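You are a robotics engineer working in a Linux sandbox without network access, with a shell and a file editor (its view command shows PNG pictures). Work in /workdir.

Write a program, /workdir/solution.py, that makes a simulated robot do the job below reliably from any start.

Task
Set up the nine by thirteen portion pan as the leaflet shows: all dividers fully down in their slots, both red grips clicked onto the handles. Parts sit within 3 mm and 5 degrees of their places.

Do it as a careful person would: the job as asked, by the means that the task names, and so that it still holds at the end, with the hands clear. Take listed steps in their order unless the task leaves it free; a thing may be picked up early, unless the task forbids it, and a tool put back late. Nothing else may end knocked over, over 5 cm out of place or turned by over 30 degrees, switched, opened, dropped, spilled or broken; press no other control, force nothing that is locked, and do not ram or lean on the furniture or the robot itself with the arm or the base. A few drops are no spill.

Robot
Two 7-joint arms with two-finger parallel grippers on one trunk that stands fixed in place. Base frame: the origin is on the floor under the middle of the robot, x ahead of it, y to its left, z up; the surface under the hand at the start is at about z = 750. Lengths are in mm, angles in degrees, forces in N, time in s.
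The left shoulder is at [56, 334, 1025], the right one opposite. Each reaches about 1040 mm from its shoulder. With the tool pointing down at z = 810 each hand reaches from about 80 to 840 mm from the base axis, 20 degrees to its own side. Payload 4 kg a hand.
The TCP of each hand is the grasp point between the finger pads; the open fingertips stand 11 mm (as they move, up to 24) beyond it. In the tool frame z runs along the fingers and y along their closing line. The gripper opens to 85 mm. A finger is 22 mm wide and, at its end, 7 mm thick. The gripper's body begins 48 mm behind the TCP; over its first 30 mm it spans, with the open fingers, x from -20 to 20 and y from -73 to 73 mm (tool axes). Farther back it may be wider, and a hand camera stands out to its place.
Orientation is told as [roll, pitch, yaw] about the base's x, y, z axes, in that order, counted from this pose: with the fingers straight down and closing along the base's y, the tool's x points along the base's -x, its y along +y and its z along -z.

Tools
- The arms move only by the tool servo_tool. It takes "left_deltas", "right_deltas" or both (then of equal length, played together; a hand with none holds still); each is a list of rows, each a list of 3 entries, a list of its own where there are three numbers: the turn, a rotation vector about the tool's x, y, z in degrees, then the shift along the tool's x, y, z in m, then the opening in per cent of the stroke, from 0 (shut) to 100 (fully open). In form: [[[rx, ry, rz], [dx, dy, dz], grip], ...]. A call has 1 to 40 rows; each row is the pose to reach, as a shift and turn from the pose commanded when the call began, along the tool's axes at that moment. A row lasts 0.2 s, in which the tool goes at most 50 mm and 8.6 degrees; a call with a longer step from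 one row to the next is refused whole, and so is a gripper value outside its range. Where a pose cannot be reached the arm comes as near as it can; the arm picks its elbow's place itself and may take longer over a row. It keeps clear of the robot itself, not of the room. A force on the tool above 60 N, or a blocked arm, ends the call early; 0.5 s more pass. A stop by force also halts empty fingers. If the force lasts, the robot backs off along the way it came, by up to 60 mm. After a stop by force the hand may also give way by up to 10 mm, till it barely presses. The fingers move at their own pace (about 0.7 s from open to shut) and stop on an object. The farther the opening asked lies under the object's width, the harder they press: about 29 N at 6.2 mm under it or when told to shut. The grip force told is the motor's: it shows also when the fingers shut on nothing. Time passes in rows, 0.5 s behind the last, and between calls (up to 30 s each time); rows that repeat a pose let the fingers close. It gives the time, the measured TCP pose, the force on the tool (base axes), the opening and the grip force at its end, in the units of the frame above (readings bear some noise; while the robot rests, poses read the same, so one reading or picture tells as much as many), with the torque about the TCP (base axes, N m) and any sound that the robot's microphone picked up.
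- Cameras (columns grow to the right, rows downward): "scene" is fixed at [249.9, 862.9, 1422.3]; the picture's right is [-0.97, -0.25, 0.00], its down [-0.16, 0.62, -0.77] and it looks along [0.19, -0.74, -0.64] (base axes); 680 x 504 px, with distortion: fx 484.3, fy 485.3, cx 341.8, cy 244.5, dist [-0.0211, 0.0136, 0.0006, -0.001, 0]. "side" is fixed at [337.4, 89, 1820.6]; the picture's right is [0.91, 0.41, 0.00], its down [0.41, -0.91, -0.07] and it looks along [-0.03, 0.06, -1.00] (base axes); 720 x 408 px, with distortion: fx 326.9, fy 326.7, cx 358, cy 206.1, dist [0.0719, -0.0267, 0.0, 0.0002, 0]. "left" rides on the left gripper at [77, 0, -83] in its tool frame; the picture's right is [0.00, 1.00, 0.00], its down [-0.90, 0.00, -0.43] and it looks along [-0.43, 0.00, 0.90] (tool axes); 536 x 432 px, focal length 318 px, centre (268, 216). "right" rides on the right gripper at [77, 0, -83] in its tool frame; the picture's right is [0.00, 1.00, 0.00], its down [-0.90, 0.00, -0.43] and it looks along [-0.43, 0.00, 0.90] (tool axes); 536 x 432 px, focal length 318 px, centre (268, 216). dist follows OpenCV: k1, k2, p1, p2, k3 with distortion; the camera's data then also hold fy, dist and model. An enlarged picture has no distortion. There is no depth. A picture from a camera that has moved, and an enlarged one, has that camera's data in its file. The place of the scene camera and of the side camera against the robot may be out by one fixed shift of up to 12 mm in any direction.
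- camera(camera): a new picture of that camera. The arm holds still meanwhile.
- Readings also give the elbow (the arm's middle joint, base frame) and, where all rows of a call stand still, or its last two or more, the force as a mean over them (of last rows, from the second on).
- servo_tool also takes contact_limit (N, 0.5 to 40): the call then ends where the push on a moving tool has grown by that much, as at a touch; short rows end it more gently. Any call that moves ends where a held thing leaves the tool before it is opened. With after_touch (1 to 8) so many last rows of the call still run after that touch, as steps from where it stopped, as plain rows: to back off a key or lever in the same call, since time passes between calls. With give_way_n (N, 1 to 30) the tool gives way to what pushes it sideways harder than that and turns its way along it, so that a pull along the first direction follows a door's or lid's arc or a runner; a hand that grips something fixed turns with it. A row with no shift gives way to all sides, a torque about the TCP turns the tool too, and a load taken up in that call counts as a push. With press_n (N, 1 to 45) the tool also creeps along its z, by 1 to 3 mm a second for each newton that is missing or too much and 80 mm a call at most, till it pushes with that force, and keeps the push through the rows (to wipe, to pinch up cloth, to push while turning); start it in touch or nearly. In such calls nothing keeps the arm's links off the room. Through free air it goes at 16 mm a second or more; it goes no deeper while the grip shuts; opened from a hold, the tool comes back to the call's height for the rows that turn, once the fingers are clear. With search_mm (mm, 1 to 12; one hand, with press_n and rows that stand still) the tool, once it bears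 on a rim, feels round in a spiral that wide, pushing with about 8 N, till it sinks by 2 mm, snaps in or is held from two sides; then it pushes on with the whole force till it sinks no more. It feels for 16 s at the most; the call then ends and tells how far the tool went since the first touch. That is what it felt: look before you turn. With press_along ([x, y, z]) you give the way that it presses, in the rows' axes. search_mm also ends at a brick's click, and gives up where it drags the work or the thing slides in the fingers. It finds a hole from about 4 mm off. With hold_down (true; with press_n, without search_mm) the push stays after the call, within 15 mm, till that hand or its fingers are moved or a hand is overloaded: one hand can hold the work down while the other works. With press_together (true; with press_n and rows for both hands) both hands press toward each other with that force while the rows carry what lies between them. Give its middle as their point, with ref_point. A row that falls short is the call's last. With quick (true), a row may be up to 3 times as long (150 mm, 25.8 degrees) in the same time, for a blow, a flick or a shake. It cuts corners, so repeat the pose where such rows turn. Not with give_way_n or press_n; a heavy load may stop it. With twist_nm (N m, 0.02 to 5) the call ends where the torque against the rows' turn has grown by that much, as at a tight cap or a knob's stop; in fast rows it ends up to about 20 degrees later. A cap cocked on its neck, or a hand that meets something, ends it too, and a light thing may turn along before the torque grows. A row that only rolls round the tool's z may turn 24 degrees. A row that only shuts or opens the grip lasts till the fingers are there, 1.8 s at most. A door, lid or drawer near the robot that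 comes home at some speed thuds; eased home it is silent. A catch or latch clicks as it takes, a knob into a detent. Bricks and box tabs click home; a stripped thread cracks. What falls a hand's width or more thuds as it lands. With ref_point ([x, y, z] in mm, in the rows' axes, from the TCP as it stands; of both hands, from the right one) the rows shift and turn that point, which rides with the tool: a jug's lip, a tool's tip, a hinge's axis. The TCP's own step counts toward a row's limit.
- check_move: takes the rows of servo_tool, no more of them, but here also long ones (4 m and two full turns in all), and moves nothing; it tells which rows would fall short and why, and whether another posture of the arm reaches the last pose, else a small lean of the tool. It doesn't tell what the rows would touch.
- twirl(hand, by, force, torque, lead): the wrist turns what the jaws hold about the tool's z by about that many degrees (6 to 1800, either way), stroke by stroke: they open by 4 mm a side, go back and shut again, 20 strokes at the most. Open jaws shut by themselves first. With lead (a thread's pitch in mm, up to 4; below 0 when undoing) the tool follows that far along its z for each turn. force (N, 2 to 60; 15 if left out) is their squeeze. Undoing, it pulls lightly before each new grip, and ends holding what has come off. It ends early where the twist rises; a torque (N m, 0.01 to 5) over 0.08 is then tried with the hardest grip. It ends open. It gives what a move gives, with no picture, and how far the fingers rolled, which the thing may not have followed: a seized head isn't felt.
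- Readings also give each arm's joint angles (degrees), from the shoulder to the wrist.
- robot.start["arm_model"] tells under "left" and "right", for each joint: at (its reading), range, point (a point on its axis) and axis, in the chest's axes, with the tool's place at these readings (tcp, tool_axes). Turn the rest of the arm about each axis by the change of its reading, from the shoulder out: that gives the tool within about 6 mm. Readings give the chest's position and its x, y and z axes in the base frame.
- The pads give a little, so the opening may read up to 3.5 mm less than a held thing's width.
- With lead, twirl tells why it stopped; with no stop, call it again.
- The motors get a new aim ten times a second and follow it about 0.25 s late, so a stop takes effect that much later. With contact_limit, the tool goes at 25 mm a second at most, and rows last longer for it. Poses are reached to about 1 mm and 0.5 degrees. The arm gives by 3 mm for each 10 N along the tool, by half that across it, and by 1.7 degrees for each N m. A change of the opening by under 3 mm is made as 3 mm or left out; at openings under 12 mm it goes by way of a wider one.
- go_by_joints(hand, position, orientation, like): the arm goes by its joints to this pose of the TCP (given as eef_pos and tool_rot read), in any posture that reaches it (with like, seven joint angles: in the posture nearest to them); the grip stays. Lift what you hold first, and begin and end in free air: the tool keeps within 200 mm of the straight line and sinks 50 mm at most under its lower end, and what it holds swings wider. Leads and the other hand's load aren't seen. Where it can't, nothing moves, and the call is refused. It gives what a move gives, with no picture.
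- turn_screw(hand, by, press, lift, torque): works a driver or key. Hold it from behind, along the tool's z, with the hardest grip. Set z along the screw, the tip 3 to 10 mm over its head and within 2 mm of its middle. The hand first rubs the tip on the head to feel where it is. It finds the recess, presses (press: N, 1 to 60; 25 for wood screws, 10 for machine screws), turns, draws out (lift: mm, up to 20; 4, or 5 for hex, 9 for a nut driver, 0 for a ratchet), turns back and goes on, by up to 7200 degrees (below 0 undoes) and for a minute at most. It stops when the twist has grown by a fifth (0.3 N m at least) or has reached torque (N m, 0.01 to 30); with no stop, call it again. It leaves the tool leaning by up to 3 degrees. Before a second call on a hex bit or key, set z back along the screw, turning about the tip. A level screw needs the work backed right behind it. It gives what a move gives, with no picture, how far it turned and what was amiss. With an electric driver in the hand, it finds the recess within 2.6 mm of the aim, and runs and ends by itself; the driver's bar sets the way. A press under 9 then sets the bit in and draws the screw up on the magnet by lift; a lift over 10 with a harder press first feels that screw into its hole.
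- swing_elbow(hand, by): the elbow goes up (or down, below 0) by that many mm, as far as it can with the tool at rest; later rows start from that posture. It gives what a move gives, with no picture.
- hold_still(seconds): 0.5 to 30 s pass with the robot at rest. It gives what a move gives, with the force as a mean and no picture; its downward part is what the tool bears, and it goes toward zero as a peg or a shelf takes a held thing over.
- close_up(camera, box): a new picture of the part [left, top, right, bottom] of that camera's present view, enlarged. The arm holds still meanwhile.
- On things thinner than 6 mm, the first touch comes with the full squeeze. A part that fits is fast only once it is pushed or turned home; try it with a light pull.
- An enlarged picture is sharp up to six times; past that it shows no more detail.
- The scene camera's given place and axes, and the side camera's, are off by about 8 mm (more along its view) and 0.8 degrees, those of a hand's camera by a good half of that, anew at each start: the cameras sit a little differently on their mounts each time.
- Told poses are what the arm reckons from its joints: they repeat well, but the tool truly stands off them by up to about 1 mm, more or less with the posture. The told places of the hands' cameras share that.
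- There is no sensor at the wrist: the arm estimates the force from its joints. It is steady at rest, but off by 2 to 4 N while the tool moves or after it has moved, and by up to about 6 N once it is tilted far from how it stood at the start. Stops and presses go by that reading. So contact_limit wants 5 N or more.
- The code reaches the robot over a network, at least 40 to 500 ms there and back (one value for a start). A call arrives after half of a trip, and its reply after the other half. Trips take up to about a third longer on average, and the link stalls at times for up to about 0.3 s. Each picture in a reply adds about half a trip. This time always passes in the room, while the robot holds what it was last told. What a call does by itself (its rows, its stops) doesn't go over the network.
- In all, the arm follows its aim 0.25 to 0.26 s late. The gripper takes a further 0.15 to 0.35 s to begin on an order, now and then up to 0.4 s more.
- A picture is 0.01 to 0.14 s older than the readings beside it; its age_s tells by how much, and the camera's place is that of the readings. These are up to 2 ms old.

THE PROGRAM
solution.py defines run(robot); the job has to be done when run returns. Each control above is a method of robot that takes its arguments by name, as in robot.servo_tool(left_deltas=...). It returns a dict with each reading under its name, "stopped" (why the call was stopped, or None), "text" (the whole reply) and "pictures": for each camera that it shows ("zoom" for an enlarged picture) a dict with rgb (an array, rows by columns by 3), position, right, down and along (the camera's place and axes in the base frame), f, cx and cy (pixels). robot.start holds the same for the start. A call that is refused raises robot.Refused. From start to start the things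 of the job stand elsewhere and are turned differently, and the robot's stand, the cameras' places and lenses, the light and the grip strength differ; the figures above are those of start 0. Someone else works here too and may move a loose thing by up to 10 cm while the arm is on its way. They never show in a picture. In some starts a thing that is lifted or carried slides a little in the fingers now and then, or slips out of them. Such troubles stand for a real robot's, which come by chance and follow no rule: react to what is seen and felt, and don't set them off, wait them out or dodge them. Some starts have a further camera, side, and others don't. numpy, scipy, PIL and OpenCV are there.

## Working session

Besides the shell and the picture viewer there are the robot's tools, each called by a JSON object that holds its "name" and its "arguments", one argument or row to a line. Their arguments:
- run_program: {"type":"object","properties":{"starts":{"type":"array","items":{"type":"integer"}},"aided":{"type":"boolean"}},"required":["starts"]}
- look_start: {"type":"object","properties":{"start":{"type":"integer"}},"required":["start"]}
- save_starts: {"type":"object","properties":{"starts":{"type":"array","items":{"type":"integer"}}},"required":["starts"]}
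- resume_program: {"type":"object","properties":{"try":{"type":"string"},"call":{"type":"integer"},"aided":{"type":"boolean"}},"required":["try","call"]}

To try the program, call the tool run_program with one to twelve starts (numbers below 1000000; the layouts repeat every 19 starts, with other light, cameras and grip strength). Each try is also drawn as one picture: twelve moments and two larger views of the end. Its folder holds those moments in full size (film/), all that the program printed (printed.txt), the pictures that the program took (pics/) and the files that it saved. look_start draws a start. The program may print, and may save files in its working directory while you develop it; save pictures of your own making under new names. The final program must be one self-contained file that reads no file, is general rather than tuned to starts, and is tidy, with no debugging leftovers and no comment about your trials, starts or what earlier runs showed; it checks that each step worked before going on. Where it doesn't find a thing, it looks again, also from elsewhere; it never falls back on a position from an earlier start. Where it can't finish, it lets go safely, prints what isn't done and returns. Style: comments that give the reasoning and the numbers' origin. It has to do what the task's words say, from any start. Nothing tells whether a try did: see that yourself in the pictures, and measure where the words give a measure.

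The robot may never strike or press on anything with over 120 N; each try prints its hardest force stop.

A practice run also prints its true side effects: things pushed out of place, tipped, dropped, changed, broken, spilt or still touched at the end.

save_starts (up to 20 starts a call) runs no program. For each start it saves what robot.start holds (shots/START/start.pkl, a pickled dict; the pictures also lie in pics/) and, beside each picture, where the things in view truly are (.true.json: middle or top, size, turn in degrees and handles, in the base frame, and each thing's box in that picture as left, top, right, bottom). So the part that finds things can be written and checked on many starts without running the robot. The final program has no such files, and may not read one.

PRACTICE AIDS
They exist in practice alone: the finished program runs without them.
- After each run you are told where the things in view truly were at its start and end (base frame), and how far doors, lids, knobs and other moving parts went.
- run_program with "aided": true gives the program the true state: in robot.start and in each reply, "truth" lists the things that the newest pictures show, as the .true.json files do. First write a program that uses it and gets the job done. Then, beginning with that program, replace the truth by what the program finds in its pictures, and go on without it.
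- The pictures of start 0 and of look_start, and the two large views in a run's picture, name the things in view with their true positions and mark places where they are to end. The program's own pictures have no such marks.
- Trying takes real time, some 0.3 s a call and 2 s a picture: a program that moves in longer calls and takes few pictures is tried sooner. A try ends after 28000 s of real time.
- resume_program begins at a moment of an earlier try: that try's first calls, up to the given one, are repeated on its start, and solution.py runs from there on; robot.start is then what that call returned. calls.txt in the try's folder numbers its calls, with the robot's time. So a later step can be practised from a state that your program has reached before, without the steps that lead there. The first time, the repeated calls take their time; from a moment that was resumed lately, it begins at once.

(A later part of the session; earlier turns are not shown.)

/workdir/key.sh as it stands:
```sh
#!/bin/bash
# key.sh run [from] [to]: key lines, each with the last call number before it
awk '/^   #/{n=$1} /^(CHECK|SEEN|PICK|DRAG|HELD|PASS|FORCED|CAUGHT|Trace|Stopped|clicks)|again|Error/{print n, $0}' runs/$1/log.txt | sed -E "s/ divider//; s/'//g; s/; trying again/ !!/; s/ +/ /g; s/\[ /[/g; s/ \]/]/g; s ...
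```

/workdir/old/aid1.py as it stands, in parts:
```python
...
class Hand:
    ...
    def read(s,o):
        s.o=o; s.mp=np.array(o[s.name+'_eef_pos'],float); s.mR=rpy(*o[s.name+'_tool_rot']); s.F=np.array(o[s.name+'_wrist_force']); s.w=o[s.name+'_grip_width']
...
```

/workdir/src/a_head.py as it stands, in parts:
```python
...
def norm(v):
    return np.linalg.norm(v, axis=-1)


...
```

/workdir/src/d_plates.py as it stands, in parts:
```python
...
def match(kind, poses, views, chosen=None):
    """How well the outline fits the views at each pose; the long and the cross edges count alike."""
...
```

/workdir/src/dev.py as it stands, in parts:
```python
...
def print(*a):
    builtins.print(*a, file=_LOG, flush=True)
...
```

```bash
cd /workdir && python - <<'EOF'
import glob,re,numpy as np
D=[]
for d in glob.glob('runs/0[12]*_*/log.txt'):
    m=re.findall(r'(?:left|right) lens \[.*?\] \[(.*?)\]',open(d).read())
    if len(m)==2: D.append(np.linalg.norm(np.array(m[0].split(),float)-np.array(m[1].split(),float)))
print(len(D),np.percentile(D,[50,90,99,100]))
H=[]
for d in glob.glob('runs/0(1[4-9]|2)*_*/log.txt') or glob.glob('runs/0[12]*_*/log.txt'):
    if int(d[5:8])<15: continue
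    for l in open(d):
        m=re.match(r'HELD \[(.*?)\] \[(.*?)\] (\S+)',l)
        if m: H.append((float(m[3]),abs(float(m[2].split()[1]))))
H=np.array(H); print(len(H),np.percentile(H[:,0],[0,2,5,10,50]),np.percentile(H[:,1],[50,90,98,100]))
EOF
./key.sh 028_start146 1 34 | cut -c1-125
```

```text
105 [1.30384048 2.11941842 3.51247029 3.52278299]
59 [0.48   0.5316 0.549  0.558  0.68  ] [ 0.2    1.28   6.664 13.5  ]
#75 a long slipped out of the left hand !!
#93 SEEN long [-53.5 216.1 4.5] x [-1. 0. 0.] z [-0. -1. -0.2] 0.78 err [-1 1 -1] tilt 101
#93 DRAG left [24.7 -27.5 -5.4] 0 [-94.8 -14.9 0.]
#116 SEEN long [-60. 213.2 3.9] x [-1. 0. -0.] z [-0. -1. -0.2] 0.79 err [-1 1 -1] tilt 100
#116 DRAG left [24.6 -27.6 -4.7] 0 [-87.2 -11.5 0.]
#140 SEEN long [-66.6 211.4 4.] x [-1. 0.1 0.] z [-0.1 -1. -0.2] 0.79 err [-1 1 -1] tilt 100
#140 DRAG left [24.6 -27.6 -4.4] 0 [-79.5 -9. 0.]
#164 SEEN long [-69.4 210.7 4.] x [-1. 0.1 0.] z [-0.1 -1. -0.2] 0.78 err [-1 0 -1] tilt 100
#164 DRAG left [24.6 -27.6 -4.5] 0 [-79.5 -8.6 0.]
#188 SEEN long [-73.3 209.9 -0.2] x [-1. 0.1 0.] z [-0.1 -1. 0.] 0.73 err [-1 0 -1] tilt 90
#188 DRAG left [82.2 -28. 0.5] 0 [67.8 -4.8 0.]
#212 SEEN long [-8.1 205.1 1.1] x [-1. 0.1 -0.] z [-0.1 -1. 0.] 0.73 err [-1 1 0] tilt 90
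#212 DRAG left [82. -28. 0.8] 0 [-5.6 -5.8 0.]
#235 SEEN long [-12.8 201.9 0.6] x [1. -0.1 -0.] z [-0.1 -1. 0.] 0.68 err [-1 1 0] tilt 90
#235 DRAG left [-82. 28. 0.6] 0 [-13.4 8.8 0.]
#242 the long cant be got into the open !!
#258 SEEN long [-23.4 209. 0.6] x [-1. 0.1 0.] z [-0.1 -1. 0.] 0.71 err [-1 1 0] tilt 90
#258 DRAG left [82. -28. 0.4] 0 [9.5 -12.8 0.]
#281 SEEN long [-14.1 199.5 0.5] x [1. -0. -0.] z [-0. -1. 0.] 0.66 err [-1 1 0] tilt 90
#281 DRAG left [-82. 28. 0.6] 0 [12.7 9.7 0.]
#304 SEEN long [-2.8 205.8 0.8] x [-1. 0.1 -0.] z [-0.1 -1. 0.] 0.73 err [0 1 0] tilt 90
#304 DRAG left [82. -28. 1.2] 0 [-0.4 -8. 0.]
#327 SEEN long [-2.7 201.4 1.1] x [1. -0. 0.] z [-0. -1. 0.] 0.68 err [-1 0 0] tilt 90
#327 DRAG left [-82. 28. 0.9] 0 [2.4 11.8 0.]
#350 SEEN long [-1.6 206.3 1.] x [1. -0.1 0.] z [-0.1 -1. 0.] 0.74 err [0 1 0] tilt 90
#350 DRAG left [-82. 28. 0.7] 0 [-8.2 -8.7 0.]
#373 SEEN long [-9.3 199.1 0.4] x [-1. 0.1 0.] z [-0.1 -1. 0.] 0.68 err [-1 1 -1] tilt 90
#373 DRAG left [82. -28. 0.4] 0 [-16.7 10.9 0.]
#396 SEEN long [-22.9 208.9 0.3] x [1. -0.1 -0.] z [-0.1 -1. 0.] 0.71 err [0 1 -1] tilt 90
#396 DRAG left [-82. 28. 0.5] 0 [20. -1.1 0.]
#403 the long cant be got into the open !!
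#419 SEEN long [-2.3 207.4 1.] x [-1. 0.1 -0.] z [-0.1 -1. 0.] 0.73 err [-1 0 0] tilt 90
#419 DRAG left [82. -28. 0.6] 0 [-0.7 -12. 0.]
#442 SEEN long [-2.3 201.9 1.] x [-1. -0. -0.] z [0. -1. 0.] 0.68 err [-1 1 0] tilt 90
```

```bash
cd /workdir && wc -l src/*.py && cat build.sh && cat src/g_job.py
```

```text
   120 src/a_head.py
   152 src/a_parts.py
   308 src/b_motion.py
   232 src/c_view.py
   188 src/d_plates.py
    99 src/d_seek.py
    47 src/dev.py
   153 src/e_grips.py
   304 src/f_plan.py
   707 src/g_job.py
    16 src/x_data.py
    17 src/x_dump.py
    25 src/x_force.py
     9 src/x_loop.py
    32 src/x_pair.py
    56 src/x_pinch.py
    18 src/x_raise.py
  2483 total
#!/bin/bash
# build.sh [extra dev files]
cd /workdir/src; P=$(ls a_head.py a_parts.py b_motion.py c_view.py d_plates.py d_seek.py e_*.py f_*.py g_*.py 2>/dev/null)
if [ "$1" = final ]; then cat $P | grep -v "# DEV$" > ../solution.py; else cat $P "$@" dev.py > ../solution.py; fi
cd ..; python -m py_compile solution.py && wc -l solution.py


# ---------------------------------------------------------------- the job

CARRY = 75.0    # a divider over its seat: the lower edge clears the rim by 25 mm
ENTRY = 54.0    # the lower edge is 4 mm over the rim
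ENGAGED = 35.0  # the ends are 7 mm down between the ribs
TRIES = 12      # for each part
# Matches of an outline: an upright divider mirrors the wood and reaches 0.5, one that lies 0.55 or more.
FAINT, PLAIN = 0.44, 0.54


class Job:
    """What is known of the scene, and the steps of the work."""

    def __init__(self, robot):
        self.link = Link(robot)
        self.left, self.right = self.hands = Hand(self.link, "left"), Hand(self.link, "right")
        self.left.other, self.right.other = self.right, self.left
        self.pan = None
        self.racked = {LONG: [], SHORT: []}  # poses, nearest to the pan first
        self.racks = {}                      # blocks of each rack
        self.loose = []                      # poses of the grips that are still to be fitted
        self.done = []                       # kind and slot of what is in place
        self.lost = None                     # the last known pose of a part that has been moved, but is not in place
        self.tried = []                      # tool poses of grasps that failed on the present part
        self.drags = []                      # shifts that were meant to free it
        self.misfit = False                  # that part stands at its place, but has failed the check
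        self.clicks = 0                      # clicks heard before it was last taken

    def blocks(self):
        """The boxes of the racks, and of the parts whose places are known."""
        parts = [(kind, self.pan @ slot) for kind, slot in self.done] + [(GRIP, pose) for pose in self.loose]
        parts += [(kind, pose) for kind, poses in self.racked.items() for pose in poses]
        return sum(self.racks.values(), []) + [put(pose, kind.corners) for kind, pose in parts]

    def count(self, kind):
        """How many parts of this kind are in place."""
        return sum(done is kind for done, _ in self.done)

    def open_slots(self, kind):
        return [slot for slot in kind.slots if not any(slot is filled for _, filled in self.done)]

    def ground(self, floor=BOARD_Z):
        return Ground(self.pan, self.blocks(), floor)

    @property
    def holder(self):
        return next((hand for hand in self.hands if hand.load), None)

    # ---- looking

    def look(self, hand, position, yaw=180, lean=0):
        """A picture from about that place; the camera comes nearer to the shoulder if it must."""
        pose = eye_pose(np.array(position, float), yaw, lean)
        reach = hand.to_wrist(pose)
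        hand.travel(shifted(pose, -unit(reach) * max(0, norm(reach) - SPAN[1])), opening=STROKE, rest=1)
        return hand.picture().hide(hand.other)

    def nearer_hand(self, point, handy=None):
        """The hand on that side; near the middle, the one that is at work anyway."""
        if handy and abs(point[1]) < 130:
            return handy
        return self.left if point[1] > 0 else self.right

    def find_pan(self, hand):
        for position in ([540, 80, 1300], [460, 250, 1300], [460, -100, 1300], [660, 80, 1300]):
            pan = search_pan(self.look(hand, position))
            if pan is not None:
                return pan
        raise Trouble("the pan was not found")

    def survey(self):
        """Finds the pan, calibrates both hand cameras on its rim, and finds racks and grips."""
        # From the start the hands may stand close together, so the outer one leaves first.
        for hand in sorted(self.hands, key=lambda h: -h.side * h.aim[1, 3]):
            hand.unwind()
        self.pan = self.find_pan(self.left)
        for hand in self.hands:
            # Turning about the vertical shows the mount's shift, moving sideways its roll.
            s = hand.side
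            places = (([20, 130 * s, 380], 180, 0), ([50, 40 * s, 300], 180, 15), ([-20, -90 * s, 380], 180, 0),
                      ([-30, 20 * s, 370], 135 * s, 0), ([-30, 0, 350], 90 * s, 0))
            views = [self.look(hand, self.pan[:3, 3] + place, yaw, lean) for place, yaw, lean in places]
            pan = calibrate(hand, views, self.pan)
            print(hand.name, "lens", hand.lens, pan[:2, 3], bearing(pan[:3, 0]))  # DEV
            if hand is self.left:
                self.pan = pan
            else:
                hand.offset = (self.pan - pan)[:3, 3]
                hand.aim = shifted(hand.aim, hand.offset)
        self.look_at_rack(SHORT)
        self.look_for_grips(self.right)
        self.look_at_rack(LONG)

    def check_pan(self, hand):
        """Measures the pan anew from above, for it may have been moved."""
        for _ in range(3):
            view = self.look(hand, put(self.pan, [-30, 30 * hand.side, 380]))
            pan = fit_pan(view, self.pan)
            if pan is not None:
                print("pan moved", (inv(self.pan) @ pan)[:2, 3], round(bearing((inv(self.pan) @ pan)[:3, 0]), 2))  # DEV
                self.pan = pan
                return view
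            self.pan = self.find_pan(hand)
        raise Trouble("the pan's rim could not be measured")

    def look_at_rack(self, kind):
        """Finds the dividers of this kind that stand in their rack."""
        side, stray = 1 if kind is LONG else -1, self.lost is not None
        count = len(kind.slots) - self.count(kind) - stray
        places = [put(self.pan, [x, y * side, 0]) for x, y in ((-80, 310), (-80, 400), (40, 330), (-80, -310))]
        if self.racked[kind]:
            places.insert(0, np.mean(self.racked[kind], 0)[:3, 3])
        poses = []
        for place in places:
            view = self.look(self.nearer_hand(place), [place[0] - 10, place[1], RACK_TOP + 330])
            found = [refine(kind, pose, [view], UPRIGHT_SPREAD, 5)[0] for pose in standing(view, kind, self.pan)]
            poses = max(poses, found, key=len)
            if len(poses) >= count or stray:
                break
        print("RACK", kind.name, len(poses), "of", count)  # DEV
        if stray:
            # They are taken from the pan's side, so the stray one is the nearest; it may also hide another.
            poses = poses[len(poses) - count:] if len(poses) >= count else self.racked[kind]
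        self.racked[kind] = poses
        if poses:
            last = poses[-1]
            self.racks[kind] = rack_blocks(kind, last if put(inv(last), self.pan[:3, 3])[1] > 0 else last @ HALF_TURN)

    def look_for_grips(self, hand):
        """Finds the grips that are not on a handle yet, from right to left."""
        fitted = [put(self.pan, slot[:3, 3]) for kind, slot in self.done if kind is GRIP]
        self.loose = []
        for x, y in ((-120, 0), (-120, 220), (-120, -220), (0, 0)):
            place, known = put(self.pan, [x, y, 420]), fitted + [pose[:3, 3] for pose in self.loose]
            poses = red_places(self.look(self.nearer_hand(place, hand), place, lean=10), self.pan)
            poses = [pose for pose in poses if all(norm((pose[:3, 3] - other)[:2]) > 30 for other in known)]
            self.loose += poses[:2 - len(known)]
            if len(self.loose) + len(fitted) == 2:
                break
        self.loose.sort(key=lambda pose: pose[1, 3])

    def grip_view(self, hand, points):
        """An enlarged picture of these points, without the other hand and the other loose grip."""
        view = hand.close_up(points).hide(hand.other)
        for pose in self.loose:
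            view.cover(block(pose, [0, 0, 0], GRIP.size + 3))
        return view

    def views_of(self, hand, kind, rough, wishes):
        """Pictures of a part at about this pose, from about the wished directions."""
        views = []
        for pose in viewpoints(hand, rough[:3, 3], 270 if kind is GRIP else 370, wishes, self.ground()):
            if hand.visit(pose):
                views.append(self.grip_view(hand, put(rough, kind.corners * [1.6, 3, 3])) if kind is GRIP
                             else hand.picture().hide(hand.other))
        if len(views) < 2:
            raise Trouble(f"the {hand.name} camera can't get near the {kind.name}")
        return views

    def locate(self, hand, kind, rough):
        """The pose of a part that lies in any way at about this pose, and how well it fits the pictures."""
        hand = self.nearer_hand(rough[:3, 3], hand)
        along, across = level([0, 0, 0], bearing(rough[:3, 0]))[:3, :2].T
        if kind is GRIP:
            part, score = seek_grip(self.views_of(hand, kind, rough, [UP, UP + along, UP - along]), rough[:3, 3])
        else:
            wishes = [UP] + [UP + 0.6 * way for way in (across, -across, along, -along)]
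            views = self.views_of(hand, kind, rough, wishes)
            known = [block(self.pan, BOARD_MIDDLE, BOARD_HALF), *pan_blocks(self.pan), *handle_blocks(self.pan),
                     *self.blocks()]
            # One that stands in its slot is tried first: its top edge and its neighbour's look like one that lies.
            part, score = refine(kind, self.pan @ self.open_slots(kind)[0],
                                 [view.without_edges(known) for view in views], UPRIGHT_SPREAD, 5)
            part, score = (part, 1) if score > FAINT - 0.06 else seek_divider(kind, views, rough, known, self.ground())
        print("SEEN", kind.name, put(inv(self.pan), part[:3, 3]), "x", part[:3, 0], "z", part[:3, 2], round(score, 2), truth_near(kind, part))  # DEV
        return part, score

    def find_stray(self, hand, kind):
        """Looks for a divider that is not in its rack: where it was last, and then all over the board."""
        places = [self.pan @ level([x, y, 0], 45) for x, y in ((-40, 0), (-80, 260), (-80, -260), (-200, 0))]
        best = (None, PLAIN - 0.04)
        for place in [self.lost] * (self.lost is not None) + places:
            # It is measured well only near the middle of the pictures.
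            for _ in range(3):
                rough = level([*place[:2, 3], BOARD_Z + 35], bearing(place[:3, 0]))
                place, score = self.locate(hand, kind, rough)
                best = max(best, (place, score), key=lambda fit: fit[1])
                if score < PLAIN:
                    break
                if gap(place, rough)[0] < 100:
                    return place
        if best[0] is None:
            raise Trouble(f"the {kind.name} was not found")
        return best[0]

    def find(self, hand, kind):
        """The pose of the part that comes next."""
        if kind is GRIP:
            self.look_for_grips(hand)
            if self.loose:
                # The handles are fitted from right to left, too; but a lost grip comes first.
                k = 0 if self.lost is None else np.argmin([gap(pose, self.lost)[0] for pose in self.loose])
                rough = self.loose.pop(k)
                part, score = self.locate(hand, kind, rough)
                if score > FAINT and gap(part, rough)[0] < 100:
                    return part
            raise Trouble("the grip was not found")
        self.look_at_rack(kind)
        if self.lost is None and self.racked[kind]:
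            return self.racked[kind].pop(0)
        self.look_for_grips(hand)
        self.lost = self.find_stray(hand, kind)
        return self.lost

    # ---- taking

    def fetch(self, kind, slot):
        """Finds the next part and takes it; returns the hand that has it, or None if it has fallen into place."""
        seat = self.pan @ slot
        # The hand that is likely to take it does the looking.
        expected = (self.loose if kind is GRIP else self.racked[kind]) if self.lost is None else []
        grasp = expected and choose_grasp(self.hands, kind, expected[0], seat, Ground(self.pan, []))
        hand = grasp.hand if grasp else self.nearer_hand((seat if self.lost is None else self.lost)[:3, 3])
        for _ in range(7):
            self.check_pan(hand)
            part, seat = self.find(hand, kind), self.pan @ slot
            if lies_in(kind, part, seat) and not self.misfit:
                return None
            ground = self.ground(min(BOARD_Z, put(part, kind.corners)[:, 2].min() + 3))
            grasp = choose_grasp(self.hands, kind, part, seat, ground, self.tried)
            if grasp is None:
                if kind is GRIP or not self.drags or not self.clear_lane(part):
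                    self.drag(kind, part, ground)
                continue
            if grasp.hand is not hand:
                # Each hand goes by its own camera, for the two arms' readings differ a little.
                hand = grasp.hand
                self.check_pan(hand)
            self.pick_up(grasp, kind, part, ground)
            if not (grasp.hold.shallow and part[2, 3] < BOARD_Z + RIM_TOP / 2):
                return hand
            # The tips' corners may lose it if it is turned; on the pan the fingers can reach round it.
            self.put_down(hand)
        raise Trouble(f"the {kind.name} can't be got into the open")

    def pick_up(self, grasp, kind, part, ground):
        """Takes the part and lifts it clear; a stray one gently, as it may be caught."""
        hand = grasp.hand
        hold = grasp.hold  # DEV
        print("PICK", kind.name, hand.name, part[:3, 3], dict(roll=hold.roll, along=hold.along, lean=hold.lean, depth=hold.depth, skew=round(grasp.skew)))  # DEV
        stray = self.lost is not None
        self.take(grasp, kind, part)
        self.misfit, self.clicks = False, self.link.clicks
        stops = [shifted(hand.aim, shift) for shift in way_out(hand, ground)]
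        stops.append(hand.raised((stops or [hand.aim])[-1]))
        if not hand.move(*stops, step=15, rest=1, **({"contact_limit": 20} if stray else {})):
            self.lost = hand.pose @ hand.held
            self.tried.append(part @ grasp.pose)
            self.release(hand, -50 * hand.aim[:3, 2])
            raise Trouble(f"the {kind.name} is caught under something")

    def drag(self, kind, part, ground):
        """Presses on a part that leaves no room for the fingers, and draws it into the open."""
        hand, tool, width, shift = choose_drag(self.hands, kind, part, ground, self.drags)
        print("DRAG", hand.name, put(inv(part), tool[:3, 3]), width, shift)  # DEV
< truncated lines 292-458 >
...view in views:
            edges = RimEdges(view.without(put(plate, kind.corners)), self.pan, 8)
            ends = np.abs(edges.outward @ self.pan[:3, :3].T @ along) > 0.9
            if ends.sum() > 8:
                here, there = edges.misses(self.pan)[ends], edges.misses(shifted(self.pan, along))[ends]
                misses.append(np.median(here / (here - there)))
        # The fingers fix the divider's plane; it can only have slid within that.
        change = inv(guess) @ shifted(plate, -along * np.mean(misses or [0]))
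        pivot = turn_vector(change[:3, :3])[1]
        print("watch", change[:3, 3], turn_vector(change[:3, :3]), round(score, 2), "rim", np.array(misses))  # DEV
        if not misses or np.abs(misses).max() > 4:
            raise Trouble("the pan is not where it was")
        if score < FAINT - 0.08:
            raise Trouble(f"the {kind.name} is not where it was in the fingers")
        holder.held = nudged(holder.held, np.r_[change[0, 3], 0, change[2, 3], 0, pivot, 0])

    def line_up(self, hand, plate):
        """Brings the held divider to this pose, by what the other hand's camera sees."""
        self.watch(hand, slide=10, sink=12, pivot=8)
        hand.go(plate @ inv(hand.held), step=6, swing=1.5, rest=1)
        for _ in range(3):
            self.watch(hand, slide=4, sink=6, pivot=3)
            along, aside, up = ends_off(hand.load, hand.pose @ hand.held, plate).T
            print("entry error", along, aside, up)  # DEV
            # There is 1 mm of play at each end, and the slots' mouths take in a little more than that.
            if np.abs(along).max() < 0.6 and np.abs(aside).max() < 1.1 and np.ptp(up) < 2.5:
                return
            hand.trim()
            hand.go(plate @ inv(hand.held), step=2, swing=1, rest=1)

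    def insert(self, hand, seat, doubtful):
        """Lowers the held divider into its slot; if it is doubtful how it is held, that is measured first."""
        def heights():
            return ends_off(kind, hand.pose @ hand.held, seat)[:, 2]

        kind, over = hand.load, shifted(seat, UP * CARRY)
        hand.travel(over @ inv(hand.held), step=30, swing=6, rest=1)
        if doubtful:
            hold = hand.hold
            self.locate_held(hand, -seat[:3, 1] * np.sign(seat[:3, 1] @ hand.other.to_wrist(hand.aim)))
            if hand.hold.roll != hold.roll:
                raise Trouble("the divider is upside down")
            hand.go(over @ inv(hand.held), step=10, swing=3, rest=1)
        self.post_watcher(hand, shifted(seat, UP * ENTRY))
        along, aside = 0.0, np.zeros(2)
        for other_side in (1.2, -1.2, 0, 2.2, -2.2, 0, 0):
            yaw = np.degrees((aside[1] - aside[0]) / (2 * kind.half))
            self.line_up(hand, seat @ level([along, aside.mean(), ENTRY], yaw))
            hand.move(shifted(hand.aim, UP * (ENGAGED - ENTRY)), step=2, rest=1, contact_limit=7)
            # A caught end is seldom felt, for the divider pivots in the fingers; but it is seen to stay up.
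            self.watch(hand, slide=4, sink=10, pivot=9)
            up = heights()
            caught = up > ENGAGED + 3.5
            print("CAUGHT" if caught.any() else "engaged", up, along, aside)  # DEV
            if not caught.any():
                break
            # On the rim (50, less the corner's 3 mm) it stands too far towards that end; on a rib (42), off to a side.
            along += 0.7 * np.sign(up[0] - up[1]) * (np.ptp(up) > 2)
            if up.max() < 45.5:
                aside[caught] = other_side
            hand.go(shifted(hand.aim, UP * (CARRY - ENGAGED - 5)), step=8)
        else:
            raise Trouble("the divider does not enter its slot")
        # It slides down freely; the last millimetres go slowly, until it is felt to stand on the floor.
        hand.move(shifted(hand.aim, -UP * (heights().mean() - 5)), step=4, contact_limit=10)
        hand.move(shifted(hand.aim, -UP * (heights().mean() + 2.5)), step=1, contact_limit=8)
        print("seat", heights().mean())  # DEV
        if heights().mean() > 10:
            hand.go(shifted(hand.aim, UP * (CARRY - heights().mean())), step=8)
            raise Trouble("the divider sticks in its slot")
        self.release(hand, UP * 60)

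    def press(self, kind, seat, along, force):
        """Presses on the part's top with shut fingers; returns how far above its place it is there."""
        options, ground = [], self.ground()
        # The fingers stand askew, or a divider's edge could wedge between them and be lifted.
        for hand, lean, yaw in itertools.product(self.hands, both(0, 8, 16, 24), both(30, 150)):
            R = pointing(yaw, lean)
            tool = seat @ frame([along, 0, kind.size[2]] + from_corner(R) - R[:, 2] * tip_length(0), R)
            strain = hand.strain(np.array([tool, shifted(tool, UP * 90)])).max()
            cost = (5 * strain + 0.5 * abs(lean) + 0.1 * sum(gap(tool, hand.aim)) + 0.03 * abs(hand.roll(tool))
                    + ground.risk([shifted(tool, UP * 1.5)], [0]))
            options.append((cost, hand, tool))
        _, hand, tool = min(options, key=lambda option: option[0])
        hand.travel(shifted(tool, UP * 55), opening=0)
        if hand.move(shifted(tool, UP * 5), step=4, contact_limit=8) or force > 10:
            hand.move(shifted(hand.aim, -UP * (6 + 0.75 * force)), step=1, contact_limit=force)
        height = hand.pose[2, 3] - tool[2, 3]
        print("PRESS", hand.name, along, round(height, 1))  # DEV
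        hand.go(shifted(hand.aim, UP * 50), step=25)
        return height

    # ---- grips

    def click_on(self, hand, seat):
        """Presses the held grip onto its handle."""
        hand.travel(shifted(seat, UP * 36) @ inv(hand.held), step=30, swing=6, rest=1)
        self.measure_grip(hand)
        for _ in range(3):
            hand.go(shifted(seat, UP * 15) @ inv(hand.held), step=5, swing=2, rest=1)
            self.measure_grip(hand)
            hand.trim()
            hand.go(shifted(seat, UP * 12) @ inv(hand.held), step=2, swing=1, rest=1)
            # It snaps on at 15 to 24 N; a stretched arm gives by up to 0.7 mm for each of them.
            hand.move(shifted(hand.aim, -UP * 35), step=1, contact_limit=28)
            print("clicks", self.link.clicks - self.clicks, (hand.pose @ hand.held)[2, 3] - seat[2, 3])  # DEV
            pivot = self.measure_grip(hand)
            if self.link.clicks > self.clicks or abs(pivot) < 4:
                break
            # It has 2 mm of play between the handle's arms; an end that lands on one stays up.
            seat = shifted(seat, seat[:3, 0] * 2 * np.sign(pivot))
            hand.go(shifted(hand.aim, UP * 18), step=3)
        self.release(hand, UP * 60)

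    # ---- one part

    def check_divider(self, kind, seat):
        """Feels whether the divider is down at both ends, and presses it home if it is not."""
        for force in (8, 20, 20):
            heights = [self.press(kind, seat, along, force) for along in both(kind.half - 27)]
            # Pressing, the fingers read up to 2.5 mm low; over an empty slot they sink by 6 mm or more.
            if max(heights) < 2:
                return min(heights) > -4.5
            # One that stands this high is caught or askew, and pressing would only wedge it.
            if max(heights) > 18:
                break
        return False

    def check_grip(self, hand, seat):
        """Whether the grip is on its handle and has clicked; without the click it sits only 1 mm higher."""
        views = self.views_of(hand, GRIP, seat, [UP + seat[:3, 0], UP - seat[:3, 0]])
        part, share = fit_grip(seat, views, np.array([3, 3, 3, 0.3, 3, 3]))
        print("CHECK", (inv(seat) @ part)[:3, 3], turn_vector((inv(seat) @ part)[:3, :3]), round(share, 2), truth_near(GRIP, part))  # DEV
        for along in both(0, 25):
            if self.link.clicks == self.clicks and share > 0.3 and lies_in(GRIP, part, seat):
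                self.press(GRIP, seat, along, 30)
        # Two slanting views may misjudge its height by 10 mm; the click tells the rest.
        return self.link.clicks > self.clicks and share > 0.3 and gap(part, seat)[0] < 15

    def place(self, kind, slot):
        """One try at putting the next part in this slot."""
        hand, doubtful = self.holder, self.holder is not None
        if doubtful:
            hand.park()
            self.check_pan(hand.other)
        else:
            hand = self.fetch(kind, slot)
        seat = self.pan @ slot
        for _ in range(4):
            if self.holder is None:
                break
            ways = seat_costs(hand, kind, seat, self.ground(), [hand.hold]).get(hand.hold)
            if not ways:
                hand, doubtful = self.pass_on(hand, seat), False
                continue
            end = min(ways, key=lambda way: way[0] + 0.2 * gap(hand.pose @ hand.held, way[1])[1])[1]
            if kind is GRIP:
                self.click_on(hand, end)
            else:
                self.insert(hand, end, doubtful)
        if self.holder:
            raise Trouble(f"no hand got a hold on the {kind.name} that suits its place")
        self.lost = seat
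        hand = hand or self.nearer_hand(seat[:3, 3])
        if not (self.check_grip(hand, seat) if kind is GRIP else self.check_divider(kind, seat)):
            self.misfit = True
            raise Trouble(f"the {kind.name} is not home in its place")

    def put_down(self, hand, keep_free=()):
        """Lays the held part down: a divider aslant over the pan, which it spans, and a grip before the pan."""
        ground, options = Ground(self.pan, [*self.blocks(), *keep_free]), []
        side = min((frame(R=turn(X * roll)) for roll in (0, 90, 180, 270)),
                   key=lambda side: tilt((side @ inv(hand.held))[:3, 2]))
        # Square to the pan a divider could drop into a slot, and lengthwise between two others.
        for x, y, yaw in (grid([-175], span(-200, 200, 25), span(0, 345, 15)) if hand.load is GRIP
                          else grid([0], [0], both(15, 30, 150, 165))):
            part = self.pan @ level([x, y, 0], yaw) @ side
            tool = shifted(part, -UP * ground.over(put(part, hand.load.cloud)).min()) @ inv(hand.held)
            crowding = sum(max(0, 110 - gap(part, grip)[0]) for grip in self.loose)  # a grip's length and a finger
            options.append((5 * hand.strain(tool) + tool[2, 3] + 0.05 * sum(gap(tool, hand.aim)) + crowding
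                            + min(ground.risk([tool], [hand.hold.opening]), 200), tool))
        tool = min(options, key=lambda option: option[0])[1]
        hand.travel(shifted(tool, UP * 30))
        hand.move(shifted(tool, -UP * 10), step=3, contact_limit=6)
        self.lost = hand.pose @ hand.held
        self.release(hand, UP * 60)

    def recover(self, trouble, kind, again):
        """Gets the hands clear after a failed try; a part that has failed again, or is not due, is laid down."""
        if isinstance(trouble, Dropped):
            hand = trouble.hand
            self.lost = hand.pose @ hand.held
            hand.move(opening=hand.hold.opening)
            hand.move(backed(hand.aim, 30), shifted(backed(hand.aim, 30), UP * 40), step=20)
        if self.left.load and self.right.load:
            self.release(self.left, -60 * self.left.aim[:3, 2])
        if self.holder:
            self.holder.other.park()
            if again or self.holder.load is not kind:
                self.put_down(self.holder)

    def fill(self, kind, slot):
        """Puts a part in this slot, trying again after whatever goes wrong."""
        trouble, had_it = None, False
        for _ in range(TRIES):
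            try:
                if trouble:
                    print(f"{trouble}; trying again")
                    again, had_it = had_it, self.holder is not None and not had_it
                    self.recover(trouble, kind, again)
                self.place(kind, slot)
            except Trouble as new:
                trouble = new
            except (ValueError, cv2.error):
                trouble = Trouble("the pictures gave nothing to measure")
                print(traceback.format_exc()); builtins.print(traceback.format_exc()[-500:])  # DEV
            else:
                self.done.append((kind, slot))
                self.lost, self.tried, self.drags, self.misfit = None, [], [], False
                self.clicks = self.link.clicks
                return
        raise trouble

    def inspect(self, kind):
        """Looks at the dividers from both sides, where a raised end shows; returns the slots of the doubtful ones."""
        hand, across = self.nearer_hand(self.pan[:3, 3]), (self.pan @ kind.slots[0])[:3, 1]
        self.check_pan(hand)
        views = self.views_of(hand, kind, shifted(self.pan, UP * RIM_TOP), [UP + 0.6 * across, UP - 0.6 * across])
        # Slanting views may be off by some millimetres, so each is judged by the rim that it shows.
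        pans = [self.pan if pan is None else pan for pan in (fit_pan(view, self.pan) for view in views)]
        return [slot for slot in kind.slots if looks_raised(kind, slot, views, pans)]

    def fill_all(self, kind):
        """Puts in all parts of this kind; a divider that seems to have risen since its check is done again."""
        for slot in kind.slots:
            self.fill(kind, slot)
        for slot in [] if kind is GRIP else self.inspect(kind):
            print(f"a {kind.name} looks raised; trying again")
            self.done = [entry for entry in self.done if entry[1] is not slot]
            self.lost = self.pan @ slot
            self.fill(kind, slot)

    def leave(self):
        """Lays down what is still held, and takes the hands away."""
        for step in [lambda: self.holder and self.put_down(self.holder), self.left.park, self.right.park]:
            try:
                step()
            except Trouble as trouble:
                print(trouble)


def ends_off(kind, part, place):
    """How far each end of the part is from its end of the place: lengthwise, sideways and up."""
    ends = np.array([-X, X]) * kind.half
    return put(inv(place) @ part, ends) - ends


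def lies_in(kind, part, seat):
    """Whether the part stands in its place or right over it, so that it only needs pressing down."""
    error, ends = inv(seat) @ part, ends_off(kind, part, seat)
    return abs(error[0, 3]) < 5 and np.abs(ends[:, 1]).max() < 3 and ends[:, 2].max() < 15 and error[2, 2] > 0.96


def run(robot):
    job = Job(robot)
    try:
        job.survey()
        for kind in (LONG, SHORT, GRIP):
            job.fill_all(kind)
        print("All nine dividers are down in their slots and both grips have clicked on.")
    except Trouble as trouble:
        missing = [f"{len(kind.slots) - job.count(kind)} x {kind.name}" for kind in (LONG, SHORT, GRIP)]
        print(f"Stopped, as {trouble}. Not in place: {', '.join(missing)}.")
    job.leave()
```

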